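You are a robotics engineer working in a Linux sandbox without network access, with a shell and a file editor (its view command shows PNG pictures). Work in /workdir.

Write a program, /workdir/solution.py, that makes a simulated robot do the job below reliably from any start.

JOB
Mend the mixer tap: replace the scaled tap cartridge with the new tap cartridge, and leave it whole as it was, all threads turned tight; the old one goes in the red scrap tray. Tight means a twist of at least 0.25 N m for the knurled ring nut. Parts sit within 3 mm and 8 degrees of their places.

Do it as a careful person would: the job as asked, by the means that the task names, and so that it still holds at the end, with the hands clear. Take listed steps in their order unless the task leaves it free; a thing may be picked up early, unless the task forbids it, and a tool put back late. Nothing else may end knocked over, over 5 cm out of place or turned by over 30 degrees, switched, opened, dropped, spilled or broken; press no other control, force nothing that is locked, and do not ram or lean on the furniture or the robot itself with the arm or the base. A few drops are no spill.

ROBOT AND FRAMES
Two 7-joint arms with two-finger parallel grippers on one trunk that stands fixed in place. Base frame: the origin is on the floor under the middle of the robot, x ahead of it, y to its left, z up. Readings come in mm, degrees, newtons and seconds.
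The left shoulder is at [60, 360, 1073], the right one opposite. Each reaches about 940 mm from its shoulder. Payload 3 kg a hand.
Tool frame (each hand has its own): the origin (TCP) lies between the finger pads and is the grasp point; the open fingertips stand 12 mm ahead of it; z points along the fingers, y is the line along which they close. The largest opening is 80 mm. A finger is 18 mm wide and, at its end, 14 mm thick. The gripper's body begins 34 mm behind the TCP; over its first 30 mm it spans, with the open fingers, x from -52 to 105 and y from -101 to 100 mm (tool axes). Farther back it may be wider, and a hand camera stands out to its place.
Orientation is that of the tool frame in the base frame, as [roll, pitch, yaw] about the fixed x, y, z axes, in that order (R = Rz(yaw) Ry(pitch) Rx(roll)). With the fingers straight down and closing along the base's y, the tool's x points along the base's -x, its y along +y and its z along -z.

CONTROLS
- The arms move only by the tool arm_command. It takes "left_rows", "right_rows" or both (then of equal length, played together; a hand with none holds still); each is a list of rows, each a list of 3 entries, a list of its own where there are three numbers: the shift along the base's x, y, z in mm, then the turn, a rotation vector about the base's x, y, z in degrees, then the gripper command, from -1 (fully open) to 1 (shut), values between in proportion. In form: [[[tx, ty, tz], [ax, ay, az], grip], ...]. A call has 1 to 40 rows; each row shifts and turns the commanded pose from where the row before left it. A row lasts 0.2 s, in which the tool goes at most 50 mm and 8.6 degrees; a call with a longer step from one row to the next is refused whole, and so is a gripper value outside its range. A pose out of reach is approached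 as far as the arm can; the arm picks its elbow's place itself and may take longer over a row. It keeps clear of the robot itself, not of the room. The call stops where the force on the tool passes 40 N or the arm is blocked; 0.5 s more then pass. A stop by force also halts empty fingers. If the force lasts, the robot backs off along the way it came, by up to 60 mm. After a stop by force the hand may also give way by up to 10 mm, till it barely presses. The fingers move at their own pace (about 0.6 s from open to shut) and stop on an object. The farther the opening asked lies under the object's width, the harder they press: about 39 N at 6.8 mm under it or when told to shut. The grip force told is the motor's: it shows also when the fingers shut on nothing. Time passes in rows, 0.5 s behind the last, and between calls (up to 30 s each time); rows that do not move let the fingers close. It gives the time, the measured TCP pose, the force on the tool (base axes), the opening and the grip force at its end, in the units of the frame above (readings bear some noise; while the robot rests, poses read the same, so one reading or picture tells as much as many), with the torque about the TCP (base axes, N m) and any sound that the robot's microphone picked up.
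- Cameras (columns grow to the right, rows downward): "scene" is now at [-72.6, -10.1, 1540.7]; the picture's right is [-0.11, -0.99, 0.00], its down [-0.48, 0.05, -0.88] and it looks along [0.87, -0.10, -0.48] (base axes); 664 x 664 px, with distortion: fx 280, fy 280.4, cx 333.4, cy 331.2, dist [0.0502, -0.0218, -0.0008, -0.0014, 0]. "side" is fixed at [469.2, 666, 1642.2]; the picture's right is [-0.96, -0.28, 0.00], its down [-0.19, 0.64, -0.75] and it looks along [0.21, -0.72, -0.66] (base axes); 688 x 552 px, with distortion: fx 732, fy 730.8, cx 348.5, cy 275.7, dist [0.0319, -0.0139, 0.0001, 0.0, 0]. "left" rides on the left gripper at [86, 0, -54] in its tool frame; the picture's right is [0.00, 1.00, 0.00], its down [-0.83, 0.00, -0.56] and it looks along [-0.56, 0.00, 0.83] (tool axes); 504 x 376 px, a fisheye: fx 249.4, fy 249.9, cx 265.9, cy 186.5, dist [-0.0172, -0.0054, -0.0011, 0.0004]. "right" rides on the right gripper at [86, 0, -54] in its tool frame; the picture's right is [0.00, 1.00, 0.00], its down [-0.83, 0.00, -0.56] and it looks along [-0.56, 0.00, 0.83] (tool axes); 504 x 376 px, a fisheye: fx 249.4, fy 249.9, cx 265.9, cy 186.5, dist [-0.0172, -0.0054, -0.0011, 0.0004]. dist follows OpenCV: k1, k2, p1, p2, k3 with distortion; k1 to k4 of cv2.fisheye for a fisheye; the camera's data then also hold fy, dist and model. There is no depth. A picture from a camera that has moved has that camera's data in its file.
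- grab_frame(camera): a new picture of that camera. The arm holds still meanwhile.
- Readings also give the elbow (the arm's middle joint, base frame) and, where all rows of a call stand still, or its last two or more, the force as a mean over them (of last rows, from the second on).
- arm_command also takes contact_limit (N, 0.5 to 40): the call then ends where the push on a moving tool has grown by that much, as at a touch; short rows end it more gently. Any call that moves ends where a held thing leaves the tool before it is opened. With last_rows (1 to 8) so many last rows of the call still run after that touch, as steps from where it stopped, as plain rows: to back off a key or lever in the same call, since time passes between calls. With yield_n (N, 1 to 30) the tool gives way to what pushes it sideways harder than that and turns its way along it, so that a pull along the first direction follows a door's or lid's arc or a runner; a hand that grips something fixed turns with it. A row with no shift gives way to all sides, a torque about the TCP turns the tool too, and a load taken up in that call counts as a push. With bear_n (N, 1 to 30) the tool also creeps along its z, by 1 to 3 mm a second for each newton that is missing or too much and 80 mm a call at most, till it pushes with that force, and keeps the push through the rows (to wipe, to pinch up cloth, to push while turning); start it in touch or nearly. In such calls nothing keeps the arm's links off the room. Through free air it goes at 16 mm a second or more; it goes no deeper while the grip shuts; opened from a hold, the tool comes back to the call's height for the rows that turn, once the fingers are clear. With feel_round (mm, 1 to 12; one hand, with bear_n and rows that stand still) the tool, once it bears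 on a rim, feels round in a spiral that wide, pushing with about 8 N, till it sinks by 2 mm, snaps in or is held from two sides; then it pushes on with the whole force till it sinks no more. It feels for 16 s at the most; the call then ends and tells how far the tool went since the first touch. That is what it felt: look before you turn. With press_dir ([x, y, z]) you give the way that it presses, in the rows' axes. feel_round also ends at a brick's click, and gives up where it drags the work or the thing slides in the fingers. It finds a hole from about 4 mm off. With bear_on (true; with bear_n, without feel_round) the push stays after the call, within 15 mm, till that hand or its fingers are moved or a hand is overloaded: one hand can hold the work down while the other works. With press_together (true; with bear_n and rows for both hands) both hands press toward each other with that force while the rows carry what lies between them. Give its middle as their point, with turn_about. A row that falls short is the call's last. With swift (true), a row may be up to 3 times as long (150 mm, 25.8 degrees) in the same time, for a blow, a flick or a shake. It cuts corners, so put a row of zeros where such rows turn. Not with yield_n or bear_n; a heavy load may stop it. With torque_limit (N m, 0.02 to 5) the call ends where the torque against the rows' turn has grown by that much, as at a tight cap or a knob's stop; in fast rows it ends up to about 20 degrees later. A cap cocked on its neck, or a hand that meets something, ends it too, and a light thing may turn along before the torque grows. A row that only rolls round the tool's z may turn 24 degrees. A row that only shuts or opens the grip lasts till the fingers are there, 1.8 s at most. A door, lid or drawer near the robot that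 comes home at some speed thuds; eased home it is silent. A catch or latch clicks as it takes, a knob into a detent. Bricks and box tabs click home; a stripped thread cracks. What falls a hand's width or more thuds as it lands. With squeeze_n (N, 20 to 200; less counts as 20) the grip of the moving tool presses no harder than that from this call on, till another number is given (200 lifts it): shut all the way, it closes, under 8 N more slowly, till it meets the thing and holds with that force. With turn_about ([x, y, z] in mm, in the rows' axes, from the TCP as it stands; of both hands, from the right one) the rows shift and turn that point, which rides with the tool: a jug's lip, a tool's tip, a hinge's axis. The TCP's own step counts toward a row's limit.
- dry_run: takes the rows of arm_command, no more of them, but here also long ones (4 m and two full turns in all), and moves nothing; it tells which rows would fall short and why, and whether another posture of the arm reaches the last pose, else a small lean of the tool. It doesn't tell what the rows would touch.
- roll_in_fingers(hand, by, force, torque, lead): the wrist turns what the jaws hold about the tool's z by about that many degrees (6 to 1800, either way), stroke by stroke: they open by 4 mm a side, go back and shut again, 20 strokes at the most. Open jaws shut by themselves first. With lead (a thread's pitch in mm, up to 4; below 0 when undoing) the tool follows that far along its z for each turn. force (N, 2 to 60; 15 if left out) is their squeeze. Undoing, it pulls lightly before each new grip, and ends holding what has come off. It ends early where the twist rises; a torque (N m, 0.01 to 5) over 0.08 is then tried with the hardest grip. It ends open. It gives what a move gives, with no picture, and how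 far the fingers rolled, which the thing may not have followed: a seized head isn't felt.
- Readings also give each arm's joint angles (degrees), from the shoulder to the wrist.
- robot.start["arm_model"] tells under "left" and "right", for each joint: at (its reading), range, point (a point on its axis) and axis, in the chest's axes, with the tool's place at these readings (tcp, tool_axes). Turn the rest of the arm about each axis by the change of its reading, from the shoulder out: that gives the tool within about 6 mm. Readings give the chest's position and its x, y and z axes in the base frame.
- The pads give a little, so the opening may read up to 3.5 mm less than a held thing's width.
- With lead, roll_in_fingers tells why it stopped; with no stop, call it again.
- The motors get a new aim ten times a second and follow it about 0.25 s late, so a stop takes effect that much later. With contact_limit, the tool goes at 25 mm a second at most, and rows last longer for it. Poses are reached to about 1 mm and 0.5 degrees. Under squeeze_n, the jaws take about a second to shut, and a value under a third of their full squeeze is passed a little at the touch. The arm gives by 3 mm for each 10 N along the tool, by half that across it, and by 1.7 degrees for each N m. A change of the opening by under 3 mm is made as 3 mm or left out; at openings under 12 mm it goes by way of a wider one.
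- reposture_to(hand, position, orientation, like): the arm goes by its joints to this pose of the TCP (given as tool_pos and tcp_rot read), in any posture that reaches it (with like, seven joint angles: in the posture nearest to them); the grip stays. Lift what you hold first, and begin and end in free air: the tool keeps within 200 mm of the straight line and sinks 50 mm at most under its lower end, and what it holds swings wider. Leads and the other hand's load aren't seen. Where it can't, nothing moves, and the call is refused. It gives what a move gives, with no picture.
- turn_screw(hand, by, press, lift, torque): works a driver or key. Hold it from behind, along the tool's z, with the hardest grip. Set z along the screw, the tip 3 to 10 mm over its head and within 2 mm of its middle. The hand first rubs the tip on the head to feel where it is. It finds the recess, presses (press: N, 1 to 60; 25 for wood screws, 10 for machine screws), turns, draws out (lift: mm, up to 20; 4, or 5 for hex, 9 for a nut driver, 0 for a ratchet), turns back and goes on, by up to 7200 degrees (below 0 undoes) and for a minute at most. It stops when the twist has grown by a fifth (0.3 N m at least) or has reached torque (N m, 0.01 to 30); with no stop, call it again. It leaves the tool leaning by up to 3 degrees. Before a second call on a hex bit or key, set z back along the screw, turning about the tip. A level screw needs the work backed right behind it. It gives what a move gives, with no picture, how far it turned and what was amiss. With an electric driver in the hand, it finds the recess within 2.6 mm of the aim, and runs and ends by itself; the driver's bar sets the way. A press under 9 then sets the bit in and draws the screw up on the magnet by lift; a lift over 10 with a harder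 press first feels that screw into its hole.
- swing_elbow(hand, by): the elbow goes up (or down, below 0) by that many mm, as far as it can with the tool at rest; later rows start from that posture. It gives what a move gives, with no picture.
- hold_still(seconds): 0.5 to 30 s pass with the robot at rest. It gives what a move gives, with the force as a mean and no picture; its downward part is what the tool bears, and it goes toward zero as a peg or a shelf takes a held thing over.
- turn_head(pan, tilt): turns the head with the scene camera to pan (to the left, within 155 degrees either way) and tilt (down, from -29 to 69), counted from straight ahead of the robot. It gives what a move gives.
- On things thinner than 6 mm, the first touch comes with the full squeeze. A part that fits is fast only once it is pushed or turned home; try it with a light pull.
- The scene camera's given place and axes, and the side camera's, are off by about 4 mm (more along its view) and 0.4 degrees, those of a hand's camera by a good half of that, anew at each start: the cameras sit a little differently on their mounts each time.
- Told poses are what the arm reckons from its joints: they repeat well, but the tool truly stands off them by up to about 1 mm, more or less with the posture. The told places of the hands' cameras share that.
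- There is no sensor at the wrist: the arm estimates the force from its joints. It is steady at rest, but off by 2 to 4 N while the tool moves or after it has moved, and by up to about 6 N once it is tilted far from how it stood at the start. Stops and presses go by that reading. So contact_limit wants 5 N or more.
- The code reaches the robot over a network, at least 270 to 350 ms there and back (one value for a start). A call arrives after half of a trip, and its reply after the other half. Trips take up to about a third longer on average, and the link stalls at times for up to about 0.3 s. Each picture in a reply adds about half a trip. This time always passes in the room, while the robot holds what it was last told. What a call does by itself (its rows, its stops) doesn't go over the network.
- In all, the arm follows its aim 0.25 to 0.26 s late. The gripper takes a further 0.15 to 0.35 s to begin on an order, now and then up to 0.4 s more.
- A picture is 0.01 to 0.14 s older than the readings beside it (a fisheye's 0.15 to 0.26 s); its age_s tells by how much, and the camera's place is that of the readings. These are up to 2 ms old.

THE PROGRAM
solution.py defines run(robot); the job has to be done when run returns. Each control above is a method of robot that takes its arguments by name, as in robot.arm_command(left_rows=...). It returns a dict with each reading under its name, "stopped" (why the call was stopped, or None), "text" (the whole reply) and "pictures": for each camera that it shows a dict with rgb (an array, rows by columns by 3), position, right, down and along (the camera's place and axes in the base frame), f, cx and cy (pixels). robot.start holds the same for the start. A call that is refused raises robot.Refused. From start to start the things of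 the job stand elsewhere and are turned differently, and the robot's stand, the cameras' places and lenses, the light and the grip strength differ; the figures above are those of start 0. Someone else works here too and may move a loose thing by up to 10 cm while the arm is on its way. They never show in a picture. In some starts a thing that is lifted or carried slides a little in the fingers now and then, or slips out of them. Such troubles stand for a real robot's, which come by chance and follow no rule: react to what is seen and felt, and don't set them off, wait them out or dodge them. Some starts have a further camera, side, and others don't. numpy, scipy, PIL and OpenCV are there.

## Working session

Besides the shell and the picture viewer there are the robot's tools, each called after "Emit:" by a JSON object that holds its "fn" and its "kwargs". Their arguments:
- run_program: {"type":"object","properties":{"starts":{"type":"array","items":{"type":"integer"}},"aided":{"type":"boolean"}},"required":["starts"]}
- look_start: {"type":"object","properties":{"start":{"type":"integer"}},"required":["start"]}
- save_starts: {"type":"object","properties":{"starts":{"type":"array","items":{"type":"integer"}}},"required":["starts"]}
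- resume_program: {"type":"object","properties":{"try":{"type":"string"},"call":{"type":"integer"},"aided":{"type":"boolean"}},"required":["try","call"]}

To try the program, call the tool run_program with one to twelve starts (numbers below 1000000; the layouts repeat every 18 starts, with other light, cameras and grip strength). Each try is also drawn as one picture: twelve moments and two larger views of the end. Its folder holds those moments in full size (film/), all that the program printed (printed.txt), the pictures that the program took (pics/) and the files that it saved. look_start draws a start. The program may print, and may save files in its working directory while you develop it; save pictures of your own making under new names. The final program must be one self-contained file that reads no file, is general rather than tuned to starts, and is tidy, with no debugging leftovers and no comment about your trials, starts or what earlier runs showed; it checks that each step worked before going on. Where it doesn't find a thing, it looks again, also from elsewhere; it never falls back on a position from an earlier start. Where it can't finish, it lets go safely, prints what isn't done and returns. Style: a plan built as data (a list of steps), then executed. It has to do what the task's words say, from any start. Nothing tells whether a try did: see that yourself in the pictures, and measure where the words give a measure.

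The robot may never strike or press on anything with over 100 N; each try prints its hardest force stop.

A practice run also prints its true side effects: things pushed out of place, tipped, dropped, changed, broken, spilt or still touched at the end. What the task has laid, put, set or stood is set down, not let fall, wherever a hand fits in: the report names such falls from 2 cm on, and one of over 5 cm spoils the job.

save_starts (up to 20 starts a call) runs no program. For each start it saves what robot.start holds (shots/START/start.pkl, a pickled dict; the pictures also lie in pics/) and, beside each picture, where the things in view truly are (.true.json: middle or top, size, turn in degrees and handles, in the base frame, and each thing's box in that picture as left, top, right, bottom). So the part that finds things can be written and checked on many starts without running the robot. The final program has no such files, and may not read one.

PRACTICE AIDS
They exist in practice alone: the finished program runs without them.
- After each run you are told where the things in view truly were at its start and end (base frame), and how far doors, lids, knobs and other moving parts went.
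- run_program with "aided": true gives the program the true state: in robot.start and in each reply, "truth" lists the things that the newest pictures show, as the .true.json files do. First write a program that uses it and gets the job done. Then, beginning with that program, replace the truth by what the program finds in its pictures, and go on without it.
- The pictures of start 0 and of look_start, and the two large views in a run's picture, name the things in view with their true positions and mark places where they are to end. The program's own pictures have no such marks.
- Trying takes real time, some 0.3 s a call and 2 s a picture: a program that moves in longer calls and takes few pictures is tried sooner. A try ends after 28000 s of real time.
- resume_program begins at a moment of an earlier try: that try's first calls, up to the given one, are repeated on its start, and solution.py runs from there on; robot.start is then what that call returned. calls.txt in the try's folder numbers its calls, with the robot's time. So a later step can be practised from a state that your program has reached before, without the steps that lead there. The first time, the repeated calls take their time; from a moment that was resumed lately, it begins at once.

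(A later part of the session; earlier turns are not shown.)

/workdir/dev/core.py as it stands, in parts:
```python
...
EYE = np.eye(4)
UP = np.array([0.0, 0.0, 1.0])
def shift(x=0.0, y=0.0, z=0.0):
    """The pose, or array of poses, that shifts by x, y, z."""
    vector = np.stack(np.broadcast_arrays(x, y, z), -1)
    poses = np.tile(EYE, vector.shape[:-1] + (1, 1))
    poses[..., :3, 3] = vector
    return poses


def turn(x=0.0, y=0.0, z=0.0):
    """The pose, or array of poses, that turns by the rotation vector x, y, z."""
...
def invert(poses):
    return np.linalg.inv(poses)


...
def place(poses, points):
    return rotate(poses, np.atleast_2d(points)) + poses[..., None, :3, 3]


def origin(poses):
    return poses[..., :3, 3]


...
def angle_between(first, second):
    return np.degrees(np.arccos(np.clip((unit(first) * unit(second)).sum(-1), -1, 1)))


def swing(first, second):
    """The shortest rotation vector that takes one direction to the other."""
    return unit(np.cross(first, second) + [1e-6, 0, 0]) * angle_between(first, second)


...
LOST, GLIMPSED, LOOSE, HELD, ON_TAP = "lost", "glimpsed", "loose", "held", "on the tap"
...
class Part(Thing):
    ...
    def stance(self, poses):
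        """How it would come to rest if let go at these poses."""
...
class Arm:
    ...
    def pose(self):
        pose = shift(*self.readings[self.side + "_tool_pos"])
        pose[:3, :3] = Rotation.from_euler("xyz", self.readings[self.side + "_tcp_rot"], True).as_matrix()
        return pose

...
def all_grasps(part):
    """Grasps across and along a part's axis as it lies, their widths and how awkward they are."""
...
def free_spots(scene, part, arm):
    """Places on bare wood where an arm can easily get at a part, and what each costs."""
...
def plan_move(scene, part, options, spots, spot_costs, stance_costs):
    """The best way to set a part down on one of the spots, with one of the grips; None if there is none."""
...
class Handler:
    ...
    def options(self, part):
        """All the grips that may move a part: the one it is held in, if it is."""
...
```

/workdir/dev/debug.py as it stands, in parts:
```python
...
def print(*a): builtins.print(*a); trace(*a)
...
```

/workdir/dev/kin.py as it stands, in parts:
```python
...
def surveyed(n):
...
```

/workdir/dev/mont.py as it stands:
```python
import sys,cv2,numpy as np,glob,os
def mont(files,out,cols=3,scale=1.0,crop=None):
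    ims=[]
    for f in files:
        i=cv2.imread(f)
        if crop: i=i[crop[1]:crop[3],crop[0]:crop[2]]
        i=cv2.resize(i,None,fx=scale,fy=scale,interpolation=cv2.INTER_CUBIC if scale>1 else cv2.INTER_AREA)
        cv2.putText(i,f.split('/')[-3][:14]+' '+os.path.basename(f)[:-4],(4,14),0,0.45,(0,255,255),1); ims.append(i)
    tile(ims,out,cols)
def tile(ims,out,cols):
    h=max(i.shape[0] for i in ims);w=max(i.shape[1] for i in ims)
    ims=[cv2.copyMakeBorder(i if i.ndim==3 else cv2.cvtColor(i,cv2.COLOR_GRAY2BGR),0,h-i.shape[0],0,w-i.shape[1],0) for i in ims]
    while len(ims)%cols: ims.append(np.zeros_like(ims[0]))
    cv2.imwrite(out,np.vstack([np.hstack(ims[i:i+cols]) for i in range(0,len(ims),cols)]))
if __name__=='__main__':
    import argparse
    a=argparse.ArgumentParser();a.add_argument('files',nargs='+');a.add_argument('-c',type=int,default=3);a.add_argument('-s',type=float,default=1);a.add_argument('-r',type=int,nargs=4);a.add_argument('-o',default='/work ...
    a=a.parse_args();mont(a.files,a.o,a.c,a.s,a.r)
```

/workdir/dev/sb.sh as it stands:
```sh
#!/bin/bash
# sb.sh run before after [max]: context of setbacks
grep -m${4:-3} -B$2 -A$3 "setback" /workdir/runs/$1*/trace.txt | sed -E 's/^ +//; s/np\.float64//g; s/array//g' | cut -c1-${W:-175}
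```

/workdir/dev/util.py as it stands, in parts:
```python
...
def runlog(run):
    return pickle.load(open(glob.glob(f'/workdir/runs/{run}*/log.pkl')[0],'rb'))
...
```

```bash
cd /workdir/dev; ./sb.sh 023_start2 9 8 1; python3 - <<'E'
from util import *
d=runlog('023_start2'); k=0
for i,(n,kw,o) in enumerate(d['log']):
    if n=='arm_command' and o['stopped'] and 'blocked' in o['stopped']:
        print(i+1,o['left_tool_pos'],o['left_tcp_rot'],o['left_elbow'],o['left_joint angles'],[l for l in o['text'].split('\n') if 'leant' in l or 'touch' in l]); k+=1
        if k==1: print(np.cumsum([r[0] for r in kw['left_rows']],0)[::3].round(), d['log'][i-1][2]['text'][:300])
        if k>3: break
E
```

```text
#57 t159 l n11  [387.4, 528.7, 1046.3] yaw -137.1 tilt 0.4 F [1.8, -0.2, -1.2] Tz 0.19 w 60.9  
#58 t161 l n2  [387.2, 529.0, 1045.1] yaw -137.1 tilt 0.4 F [1.5, 0.1, -1.0] Tz 0.19 w 60.9  
#59 t163 l n1  [387.4, 528.8, 1045.2] yaw -137.1 tilt 0.4 F [1.5, 0.0, -0.9] Tz 0.17 w 46.9  
#60 t166 l n13  [387.7, 529.2, 1049.9] yaw 81.5 tilt 0.4 F [2.5, 0.8, -2.3] Tz 0.12 w 46.9  
#61 t170 l n12 {'contact_limit': 12} [386.9, 528.6, 1073.5] yaw 81.5 tilt 0.4 F [1.0, -0.7, -2.8] Tz 0.04 w 46.9  
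> rearrange ring nut:held
plan_move 1 grips 93 spots 0.2s ('left', 'w', 46.9, 'grasp', ([ 0. ,  0. , 16.5]), 'picktilt 0', ([368. , 898. , 926.7]), 'tilt 0', 'stance', 0, 'cost 38')
> carry ring nut:held
#62 t178 l n40  [354.8, 873.8, 1131.0] yaw 89.4 tilt 0.4 F [2.7, -0.3, -2.2] Tz 0.04 w 46.9 STOP the arm was blocked; the commanded pose  ['the left wrist leant on something, 
setback: the left arm was stopped in row 36 (left hand): the arm was blocked; the commanded pose is now the measured one
> recover
> check_hold ring nut:held
refine q 0.86 s 53 [-0.   0.4 -2.2] [-0.1  0.   0. ]
refine q 0.87 s 53 [0.  0.7 3.4] [ 0.1 -0.  -0. ]
refine q 0.88 s 54 [0.1 1.  9.1] [ 0.3 -0.  -0. ]
< check_hold None ring nut [ 354.8  873.8 1125. ] tilt 0 yaw -0.6 | TRUE#63 [355.0, 874.0, 1123.0] tilt 0 yaw -24.0 held
> locate ring nut:held
> rearrange ring nut:held
62 [354.8, 873.8, 1131.0] [179.7, -0.2, -90.6] [126.8, 454.1, 1379.0] [-38.9, 6.4, -22.3, 102.1, 2.3, 72.3, 27.6] ['the left wrist leant on something, up to 45 N']
[[   0.    0.   12.]
 [ -21.  -11.   29.]
 [ -59.   -4.    2.]
 [ -93.   30.  -21.]
 [-126.   65.  -35.]
 [-162.  119.  -39.]
 [-144.  150.  -63.]
 [-115.  202.  -82.]
 [ -85.  255.  -66.]
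 [ -67.  286.  -21.]
 [ -49.  317.   24.]
 [ -31.  349.   69.]
 [ -19.  369.   39.]
 [ -19.  369.  -28.]] t: 169.5
left_tool_pos: [386.9, 528.6, 1073.5]
left_tcp_rot: [179.6, 0.0, -98.5]
left_force: [1.0, -0.7, -2.8]
left_ft_torque: [0.12, 0.32, 0.04]
left_opening: 46.9
left_finger_force: 39.3
left_joint angles: [-29.6, -32.1, 2.2, 149.5, 1.1, 62.9, 53.3]
left_elbow: [-24.0, 309.0, 1384.1]
right_tool_po
64 [354.4, 873.3, 1130.9] [179.5, -0.4, -90.6] [127.2, 454.2, 1378.0] [-38.9, 6.5, -22.3, 101.9, 2.3, 72.7, 27.6] ['the left wrist leant on something, up to 20 N']
66 [354.2, 872.8, 1130.8] [179.3, -0.6, -90.6] [127.0, 455.0, 1378.2] [-38.9, 6.6, -22.3, 101.8, 2.3, 73.0, 27.6] ['the left wrist leant on something, up to 27 N']
68 [353.7, 872.4, 1130.7] [179.1, -0.9, -90.6] [127.9, 455.1, 1378.1] [-38.9, 6.7, -22.4, 101.6, 2.3, 73.4, 27.7] ['the left wrist leant on something, up to 24 N']
```

```bash
cd /workdir/dev; sed -n '/^push the lever on/,$p' /workdir/runs/023_start4/trace.txt | sed -E 's/^ +//; s/np\.float64//g; s/array//g' | grep -v "swing_elbow\|refine" | cut -c1-190 | head -75
```

```text
push the lever on
> fetch lever:loose
> locate lever:loose
> pick lever:loose
#186 t470 l n19  [656.3, 427.0, 975.1] yaw -89.9 tilt 0.3 F [1.7, -0.7, 0.9] Tz -0.17 w 68.9  
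> confirm lever:loose
< confirm None lever [656.3 465.9 930. ] tilt 0 yaw -89.9 | TRUE#187 [656.0, 467.0, 930.0] tilt 0 yaw -90.0 loose
#188 t474 l n12 {'contact_limit': 8} [656.6, 427.0, 929.3] yaw -89.8 tilt 0.2 F [1.1, 0.0, -1.5] Tz 0.16 w 68.9  
#189 t476 l n1  [656.6, 427.0, 929.1] yaw -89.9 tilt 0.2 F [1.1, 0.1, -1.5] Tz 0.15 w 42.6  
> offer lever:held
#190 t481 l n27  [650.0, 188.7, 1066.2] yaw -90.3 tilt 0.1 F [1.7, -0.9, -1.6] Tz 0.13 w 0.0 STOP the held thing left the tool; the comman 
setback: the lever slipped
> recover
#192 t484 l n3  [650.0, 188.8, 1111.7] yaw -90.2 tilt 0.3 F [2.0, 0.1, -2.0] Tz 0.09 w 0.0  
> fetch lever:lost
> locate lever:lost
#193 t487 l n6  [650.4, 227.6, 1079.6] yaw -105.0 tilt 0.4 F [1.9, -1.2, -0.6] Tz -0.01 w 80.1  
fit flat q 1.07 s 69 lever [660.1 320.  926.8] tilt 90 yaw -10.0 | TRUE#194 [660.0, 320.0, 927.0] tilt 90 yaw -9.0
fit flat q 1.07 s 69 lever [660.1 320.  926.8] tilt 90 yaw -10.0 | TRUE#194 [660.0, 320.0, 927.0] tilt 90 yaw -9.0
fit flat q 0.72 s 44 lever [660.2 308.6 926.8] tilt 90 yaw 11.9 | TRUE#194 [660.0, 320.0, 927.0] tilt 90 yaw -9.0
> inspect lever:lost
#195 t494 l n8  [659.7, 320.0, 1016.1] yaw -120.0 tilt 0.2 F [0.7, -1.5, -1.1] Tz -0.2 w 80.1  
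#197 t500 l n25  [660.0, 319.7, 1015.6] yaw 45.1 tilt 0.1 F [2.3, 0.1, 0.7] Tz 0.21 w 80.1  
fit flat q 0.84 s 105 lever [660.2 320.4 926.8] tilt 90 yaw -9.6 | TRUE#198 [660.0, 320.0, 927.0] tilt 90 yaw -9.0
fit flat q 0.84 s 105 lever [660.2 320.4 926.8] tilt 90 yaw -9.6 | TRUE#198 [660.0, 320.0, 927.0] tilt 90 yaw -9.0
fit flat q 0.32 s 31 lever [796.2 364.2 923.8] tilt 174 yaw 18.8 | TRUE#198 [660.0, 320.0, 927.0] tilt 90 yaw -9.0
fit lean q 0.89 s 100 lever [660.4 323.4 929.7] tilt 111 yaw -8.2 | TRUE#198 [660.0, 320.0, 927.0] tilt 90 yaw -9.0
< inspect True lever [660.2 320.4 926.8] tilt 90 yaw -9.6 | TRUE#198 [660.0, 320.0, 927.0] tilt 90 yaw -9.0 loose
> rearrange lever:loose
plan_move 4 grips 49 spots 0.1s ('left', 'w', 27.0, 'grasp', ([-1. , -7.9, 13.5]), 'picktilt 0', ([659. , 354. , 939.8]), 'tilt 0', 'stance', 1, 'cost 162')
> carry lever:loose
> pick lever:loose
#199 t522 l n11  [698.9, 320.4, 986.3] yaw -9.5 tilt 0.1 F [1.2, -0.3, 0.6] Tz 0.0 w 53.0  
> confirm lever:loose
< confirm None lever [660.2 320.4 926.8] tilt 90 yaw -9.6 | TRUE#200 [660.0, 320.0, 927.0] tilt 90 yaw -9.0 loose
#201 t523 l n2  [699.1, 320.5, 984.5] yaw -9.5 tilt 0.1 F [1.1, -0.4, -0.4] Tz 0.06 w 53.0  
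#202 t527 l n12 {'contact_limit': 8} [699.1, 320.9, 939.7] yaw -10.0 tilt 0.1 F [0.9, -1.1, -0.3] Tz 0.1 w 53.0  
#203 t528 l n1  [699.0, 320.8, 940.0] yaw -10.0 tilt 0.1 F [0.9, -1.2, -0.2] Tz 0.09 w 27.0  
#204 t530 l n11  [699.4, 320.5, 1019.5] yaw -10.0 tilt 0.1 F [0.2, -2.2, -0.4] Tz -0.03 w 0.0 STOP the held thing left the tool; the comman 
setback: the lever slipped
> recover
#206 t533 l n4  [699.1, 321.1, 1064.4] yaw -10.0 tilt 0.1 F [2.6, -2.4, -1.5] Tz 0.07 w 0.0  
> fetch lever:lost
> locate lever:lost
#207 t537 l n11  [660.8, 321.0, 1080.0] yaw -60.0 tilt 0.1 F [1.7, -2.0, 0.0] Tz 0.04 w 80.1  
fit flat q 0.47 s 55 lever [835.6 374.3 923.8] tilt 174 yaw 16.2 | TRUE#208 [654.0, 277.0, 923.0] tilt 174 yaw -46.0
fit flat q 1.06 s 96 lever [653.  276.9 923.8] tilt 174 yaw -46.1 | TRUE#208 [654.0, 277.0, 923.0] tilt 174 yaw -46.0
> inspect lever:lost
#209 t545 l n17  [652.4, 276.4, 1012.4] yaw 30.1 tilt 0.1 F [0.7, -1.9, -2.7] Tz -0.02 w 80.1  
#211 t552 l n25  [652.6, 276.0, 1012.6] yaw -134.9 tilt 0.1 F [-0.1, 0.1, -0.5] Tz 0.08 w 80.1  
fit flat q 1.09 s 195 lever [653.3 276.7 923.8] tilt 174 yaw -46.1 | TRUE#212 [654.0, 277.0, 923.0] tilt 174 yaw -46.0
fit flat q 1.09 s 195 lever [653.3 276.7 923.8] tilt 174 yaw -46.1 | TRUE#212 [654.0, 277.0, 923.0] tilt 174 yaw -46.0
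fit flat q -0.12 s 6 lever [691.6 226.3 959.7] tilt 90 yaw 83.9 | TRUE#212 [654.0, 277.0, 923.0] tilt 174 yaw -46.0
< inspect True lever [653.3 276.7 923.8] tilt 174 yaw -46.1 | TRUE#212 [654.0, 277.0, 923.0] tilt 174 yaw -46.0 loose
> rearrange lever:loose
plan_move 7 grips 49 spots 0.1s ('left', 'w', 43.0, 'grasp', ([0., 0., 7.]), 'picktilt 26', ([683.6, 455. , 934.2]), 'tilt 23', 'stance', 2, 'cost 262')
> carry lever:loose
> pick lever:loose
#213 t565 l n11  [684.6, 267.5, 973.7] yaw -89.2 tilt 25.8 F [0.9, -0.9, -3.3] Tz -0.06 w 68.9  
> confirm lever:loose
< confirm None lever [653.3 276.7 923.8] tilt 174 yaw -46.1 | TRUE#214 [654.0, 277.0, 923.0] tilt 174 yaw -46.0 loose
#215 t569 l n12 {'contact_limit': 8} [681.3, 248.2, 931.7] yaw -88.7 tilt 25.8 F [2.1, -0.2, -0.6] Tz 0.08 w 68.9  
#216 t571 l n1  [681.4, 248.6, 931.7] yaw -88.5 tilt 26.0 F [2.0, 0.0, 2.3] Tz 0.04 w 42.9  
#217 t574 l n21  [681.4, 294.1, 1017.5] yaw -89.2 tilt 25.1 F [2.7, -0.8, -3.0] Tz -0.14 w 27.6 STOP the held thing left the tool; the comman ['heard: thud']
setback: the lever slipped
> recover
#219 t577 l n3  [684.5, 313.0, 1058.4] yaw -89.2 tilt 25.1 F [2.3, -2.8, -2.4] Tz -0.28 w 0.0  
> fetch lever:lost
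> locate lever:lost
#220 t580 l n10  [653.1, 322.2, 1125.3] yaw -60.1 tilt 0.3 F [1.4, -1.3, -1.5] Tz -0.06 w 80.1  
fit flat q 1.22 s 122 lever [627.6 315.2 923.8] tilt 174 yaw -51.8 | TRUE#221 [628.0, 316.0, 923.0] tilt 174 yaw -52.0
fit flat q 0.53 s 56 lever [840.5 375.9 923.8] tilt 174 yaw 16.2 | TRUE#221 [628.0, 316.0, 923.0] tilt 174 yaw -52.0
> inspect lever:lost
#222 t586 l n7  [627.7, 314.8, 1012.6] yaw -60.2 tilt 0.2 F [0.7, -0.5, -0.5] Tz 0.02 w 80.1  
#224 t591 l n18  [627.4, 315.1, 1012.7] yaw 45.3 tilt 0.2 F [0.6, -0.6, -0.6] Tz -0.07 w 80.1  
```

```bash
cd /workdir/dev; sed -n '/^push the lever on/,$p' /workdir/runs/023_start4/trace.txt | sed -E 's/^ +//; s/np\.float64//g; s/array//g' | grep -E "plan_move|STOP the held|< inspect|would not" | sed -E 's/plan_move ([0-9]+) grips.*\(.left., .w., /PM\1 /; s/< inspect True lever.*TRUE#[0-9]+ /  at /; s/ F \[.*STOP the held.*/ LOST/; s/ +/ /g' | tr -d "'()" | cut -c1-110 | head -64
```

```text
#190 t481 l n27 [650.0, 188.7, 1066.2] yaw -90.3 tilt 0.1 LOST
 at [660.0, 320.0, 927.0] tilt 90 yaw -9.0 loose
PM4 27.0, grasp, [-1. , -7.9, 13.5], picktilt 0, [659. , 354. , 939.8], tilt 0, stance, 1, cost 162
#204 t530 l n11 [699.4, 320.5, 1019.5] yaw -10.0 tilt 0.1 LOST
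 at [654.0, 277.0, 923.0] tilt 174 yaw -46.0 loose
PM7 43.0, grasp, [0., 0., 7.], picktilt 26, [683.6, 455. , 934.2], tilt 23, stance, 2, cost 262
#217 t574 l n21 [681.4, 294.1, 1017.5] yaw -89.2 tilt 25.1 LOST
 at [628.0, 316.0, 923.0] tilt 174 yaw -52.0 loose
PM31 43.0, grasp, [0., 0., 7.], picktilt 2, [684.3, 455.2, 932.5], tilt 0, stance, 2, cost 242
 at [656.0, 485.0, 923.0] tilt 174 yaw -45.0 loose
PM111 43.0, grasp, [0., 0., 7.], picktilt 6, [683.6, 474.4, 942.9], tilt 0, stance, 2, cost 243
#243 t652 l n9 [684.3, 455.6, 1005.2] yaw -45.2 tilt 5.9 LOST
 at [655.0, 487.0, 923.0] tilt 174 yaw -45.0 loose
PM113 43.0, grasp, [0., 0., 7.], picktilt 4, [640.7, 305.5, 932.5], tilt 0, stance, 2, cost 243
#257 t692 l n15 [682.1, 458.0, 1010.2] yaw -15.6 tilt 3.7 LOST
 at [659.0, 491.0, 923.0] tilt 174 yaw -48.0 loose
PM111 43.0, grasp, [0., 0., 7.], picktilt 6, [665.6, 420.4, 942.9], tilt 0, stance, 2, cost 245
 at [635.0, 451.0, 923.0] tilt 174 yaw -45.0 loose
PM111 43.0, grasp, [0., 0., 7.], picktilt 1, [666.5, 419.5, 932.5], tilt 0, stance, 2, cost 245
 at [637.0, 449.0, 923.0] tilt 174 yaw -46.0 loose
PM110 43.0, grasp, [0., 0., 7.], picktilt 2, [684.3, 455.2, 932.5], tilt 0, stance, 2, cost 244
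 at [657.0, 485.0, 923.0] tilt 174 yaw -46.0 loose
PM111 43.0, grasp, [0., 0., 7.], picktilt 9, [649.3, 365.4, 934.4], tilt 0, stance, 2, cost 246
 at [617.0, 396.0, 923.0] tilt 174 yaw -45.0 loose
PM112 43.0, grasp, [0., 0., 7.], picktilt 1, [702.5, 473.5, 932.5], tilt 0, stance, 2, cost 247
 at [674.0, 503.0, 923.0] tilt 174 yaw -46.0 loose
PM111 43.0, grasp, [0., 0., 7.], picktilt 2, [648.8, 311.7, 932.5], tilt 0, stance, 2, cost 244
 at [620.0, 340.0, 923.0] tilt 174 yaw -45.0 loose
PM54 43.0, grasp, [0., 0., 7.], picktilt 9, [703.3, 455.4, 934.4], tilt 0, stance, 2, cost 245
 at [673.0, 486.0, 923.0] tilt 174 yaw -46.0 loose
PM102 43.0, grasp, [0., 0., 7.], picktilt 4, [648. , 329.1, 932.5], tilt 0, stance, 2, cost 244
setback: the lever would not stand
 at [620.0, 358.0, 923.0] tilt 174 yaw -45.0 loose
PM92 43.0, grasp, [0., 0., 7.], picktilt 4, [666.9, 402. , 932.5], tilt 0, stance, 2, cost 244
 at [638.0, 431.0, 923.0] tilt 174 yaw -45.0 loose
PM103 43.0, grasp, [0., 0., 7.], picktilt 6, [683.6, 438.4, 942.9], tilt 0, stance, 2, cost 241
 at [653.0, 469.0, 923.0] tilt 174 yaw -45.0 loose
PM106 43.0, grasp, [0., 0., 7.], picktilt 2, [648.8, 329.7, 932.5], tilt 0, stance, 2, cost 243
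 at [619.0, 358.0, 923.0] tilt 174 yaw -45.0 loose
PM93 43.0, grasp, [0., 0., 7.], picktilt 9, [685.3, 455.4, 934.4], tilt 0, stance, 2, cost 243
#412 t1148 l n14 [685.1, 455.8, 964.0] yaw -30.0 tilt 0.4 LOST
 at [635.0, 499.0, 923.0] tilt 174 yaw -44.0 loose
PM121 43.0, grasp, [0., 0., 7.], picktilt 2, [684.8, 473.7, 932.5], tilt 0, stance, 2, cost 242
 at [656.0, 503.0, 923.0] tilt 174 yaw -45.0 loose
PM116 43.0, grasp, [0., 0., 7.], picktilt 6, [701.6, 456.4, 942.9], tilt 0, stance, 2, cost 245
 at [673.0, 487.0, 923.0] tilt 174 yaw -45.0 loose
PM102 43.0, grasp, [0., 0., 7.], picktilt 6, [665.6, 456.4, 942.9], tilt 0, stance, 2, cost 248
 at [636.0, 485.0, 923.0] tilt 174 yaw -46.0 loose
PM119 43.0, grasp, [0., 0., 7.], picktilt 6, [657.5, 306.2, 942.9], tilt 0, stance, 2, cost 245
 at [636.0, 341.0, 923.0] tilt 174 yaw -60.0 loose
PM58 43.0, grasp, [0., 0., 7.], picktilt 2, [675.9, 394.9, 932.5], tilt 0, stance, 2, cost 247
 at [656.0, 432.0, 923.0] tilt 174 yaw -60.0 loose
PM71 43.0, grasp, [0., 0., 7.], picktilt 10, [657.5, 304.1, 934.4], tilt 0, stance, 2, cost 247
 at [639.0, 345.0, 923.0] tilt 174 yaw -59.0 loose
PM52 43.0, grasp, [0., 0., 7.], picktilt 5, [675.2, 412.8, 934.2], tilt 0, stance, 2, cost 244
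 at [656.0, 449.0, 923.0] tilt 174 yaw -61.0 loose
PM95 43.0, grasp, [0., 0., 7.], picktilt 4, [640.7, 323.5, 932.5], tilt 0, stance, 2, cost 245
setback: the lever would not stand
 at [620.0, 358.0, 923.0] tilt 174 yaw -60.0 loose
PM75 43.0, grasp, [0., 0., 7.], picktilt 2, [621.9, 340.9, 932.5], tilt 0, stance, 2, cost 246
 at [603.0, 377.0, 923.0] tilt 174 yaw -61.0 loose
PM110 43.0, grasp, [0., 0., 7.], picktilt 1, [658.2, 431. , 932.5], tilt 0, stance, 2, cost 244
 at [638.0, 466.0, 923.0] tilt 174 yaw -60.0 loose
PM120 43.0, grasp, [0., 0., 7.], picktilt 6, [621.5, 324.2, 942.9], tilt 0, stance, 2, cost 244
```

```bash
cd /workdir/dev; cat > t24.py <<'E'
from kin import *
j=surveyed(4); s=j.scene
for name in ('lever','dome','ring nut','new cartridge'):
    p=s.things[name]
    for k in ('lever','dome','ring nut','scaled cartridge'): s.things[k].state=LOST
    for up in p.rests[1:]:
        P=turn(z=30)@turn(*swing(np.array(up),UP)); P=shift(660,350,910-place(P,p.shape.skin)[:,2].min())@P
        p.pose,p.state=P,LOOSE
        g,w,c=all_grasps(p); O=j.options(p)
        print(name,up,'stance',p.stance(P[None]),'grasps',len(g),'grips',len(O),end=' ')
        m=plan_move(s,p,O,*free_spots(s,p,j.main),(0,100,200,300))
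        print(m and (m.grip.width,origin(m.grip.grasp),'pick %.0f place %.0f'%(angle_between((P@m.grip.grasp)[:3,2],-UP),angle_between(m.pose[:3,2],-UP)),'->',m.stance,'tilt %.0f'%angle_between((m.pose@invert(m.grip.grasp))[:3,2],UP),'drop %.1f'%(place(m.pose@invert(m.grip.grasp),p.shape.skin)[:,2].min()-910),round(m.cost)))
        if name=='lever':
            T=np.array([[o.width,o.grasp[2,3],angle_between((P@o.grasp)[:3,2],-UP),angle_between(o.grasp[:3,1],EYE[0,:3])] for o in O]); print(T[:8].round())
E
python3 t24.py 2>&1 | sed -E 's/np\.(float|int)64//g; s/array//g' | cut -c1-200 | grep -v "^ *\[" 
```

```text
lever (-0.41, 0, 0.91) stance [0] grasps 374 grips 96 ((43), ([ 0.,  0., 19.]), 'pick 9 place 15', '->', (0), 'tilt 0', 'drop 0.0', 40)
lever (-0.13, 1, 0) stance [1] grasps 80 grips 13 ((43), ([0., 0., 7.]), 'pick 0 place 0', '->', (1), 'tilt 90', 'drop 0.0', 139)
lever (-0.13, -1, 0) stance [1] grasps 80 grips 14 ((43), ([0., 0., 7.]), 'pick 15 place 38', '->', (0), 'tilt 38', 'drop -0.1', 78)
lever (0.11, 0, -1) stance [2] grasps 398 grips 109 ((43), ([0., 0., 7.]), 'pick 1 place 0', '->', (2), 'tilt 172', 'drop 0.0', 239)
dome (1, 0, 0) stance [1] grasps 488 grips 127 ((51.5), ([ 0.,  0., 25.]), 'pick 38 place 38', '->', (0), 'tilt 15', 'drop -0.0', 67)
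dome (0, 0, -1) stance [2] grasps 1128 grips 365 ((51.5), ([ 0.,  0., 16.]), 'pick 53 place 30', '->', (1), 'tilt 97', 'drop -0.1', 169)
ring nut (1, 0, 0) stance [1] grasps 628 grips 88 ((47.0), ([ 0. ,  0. , 16.5]), 'pick 45 place 30', '->', (0), 'tilt 15', 'drop 0.0', 66)
ring nut (0, 0, -1) stance [2] grasps 1512 grips 173 ((47.0), ([0., 0., 3.]), 'pick 53 place 30', '->', (1), 'tilt 97', 'drop -0.1', 172)
new cartridge (1, 0, 0) stance [1] grasps 178 grips 23 ((23.8), ([ 0. ,  0. , 50.5]), 'pick 30 place 53', '->', (0), 'tilt 8', 'drop 5.0', 84)
```

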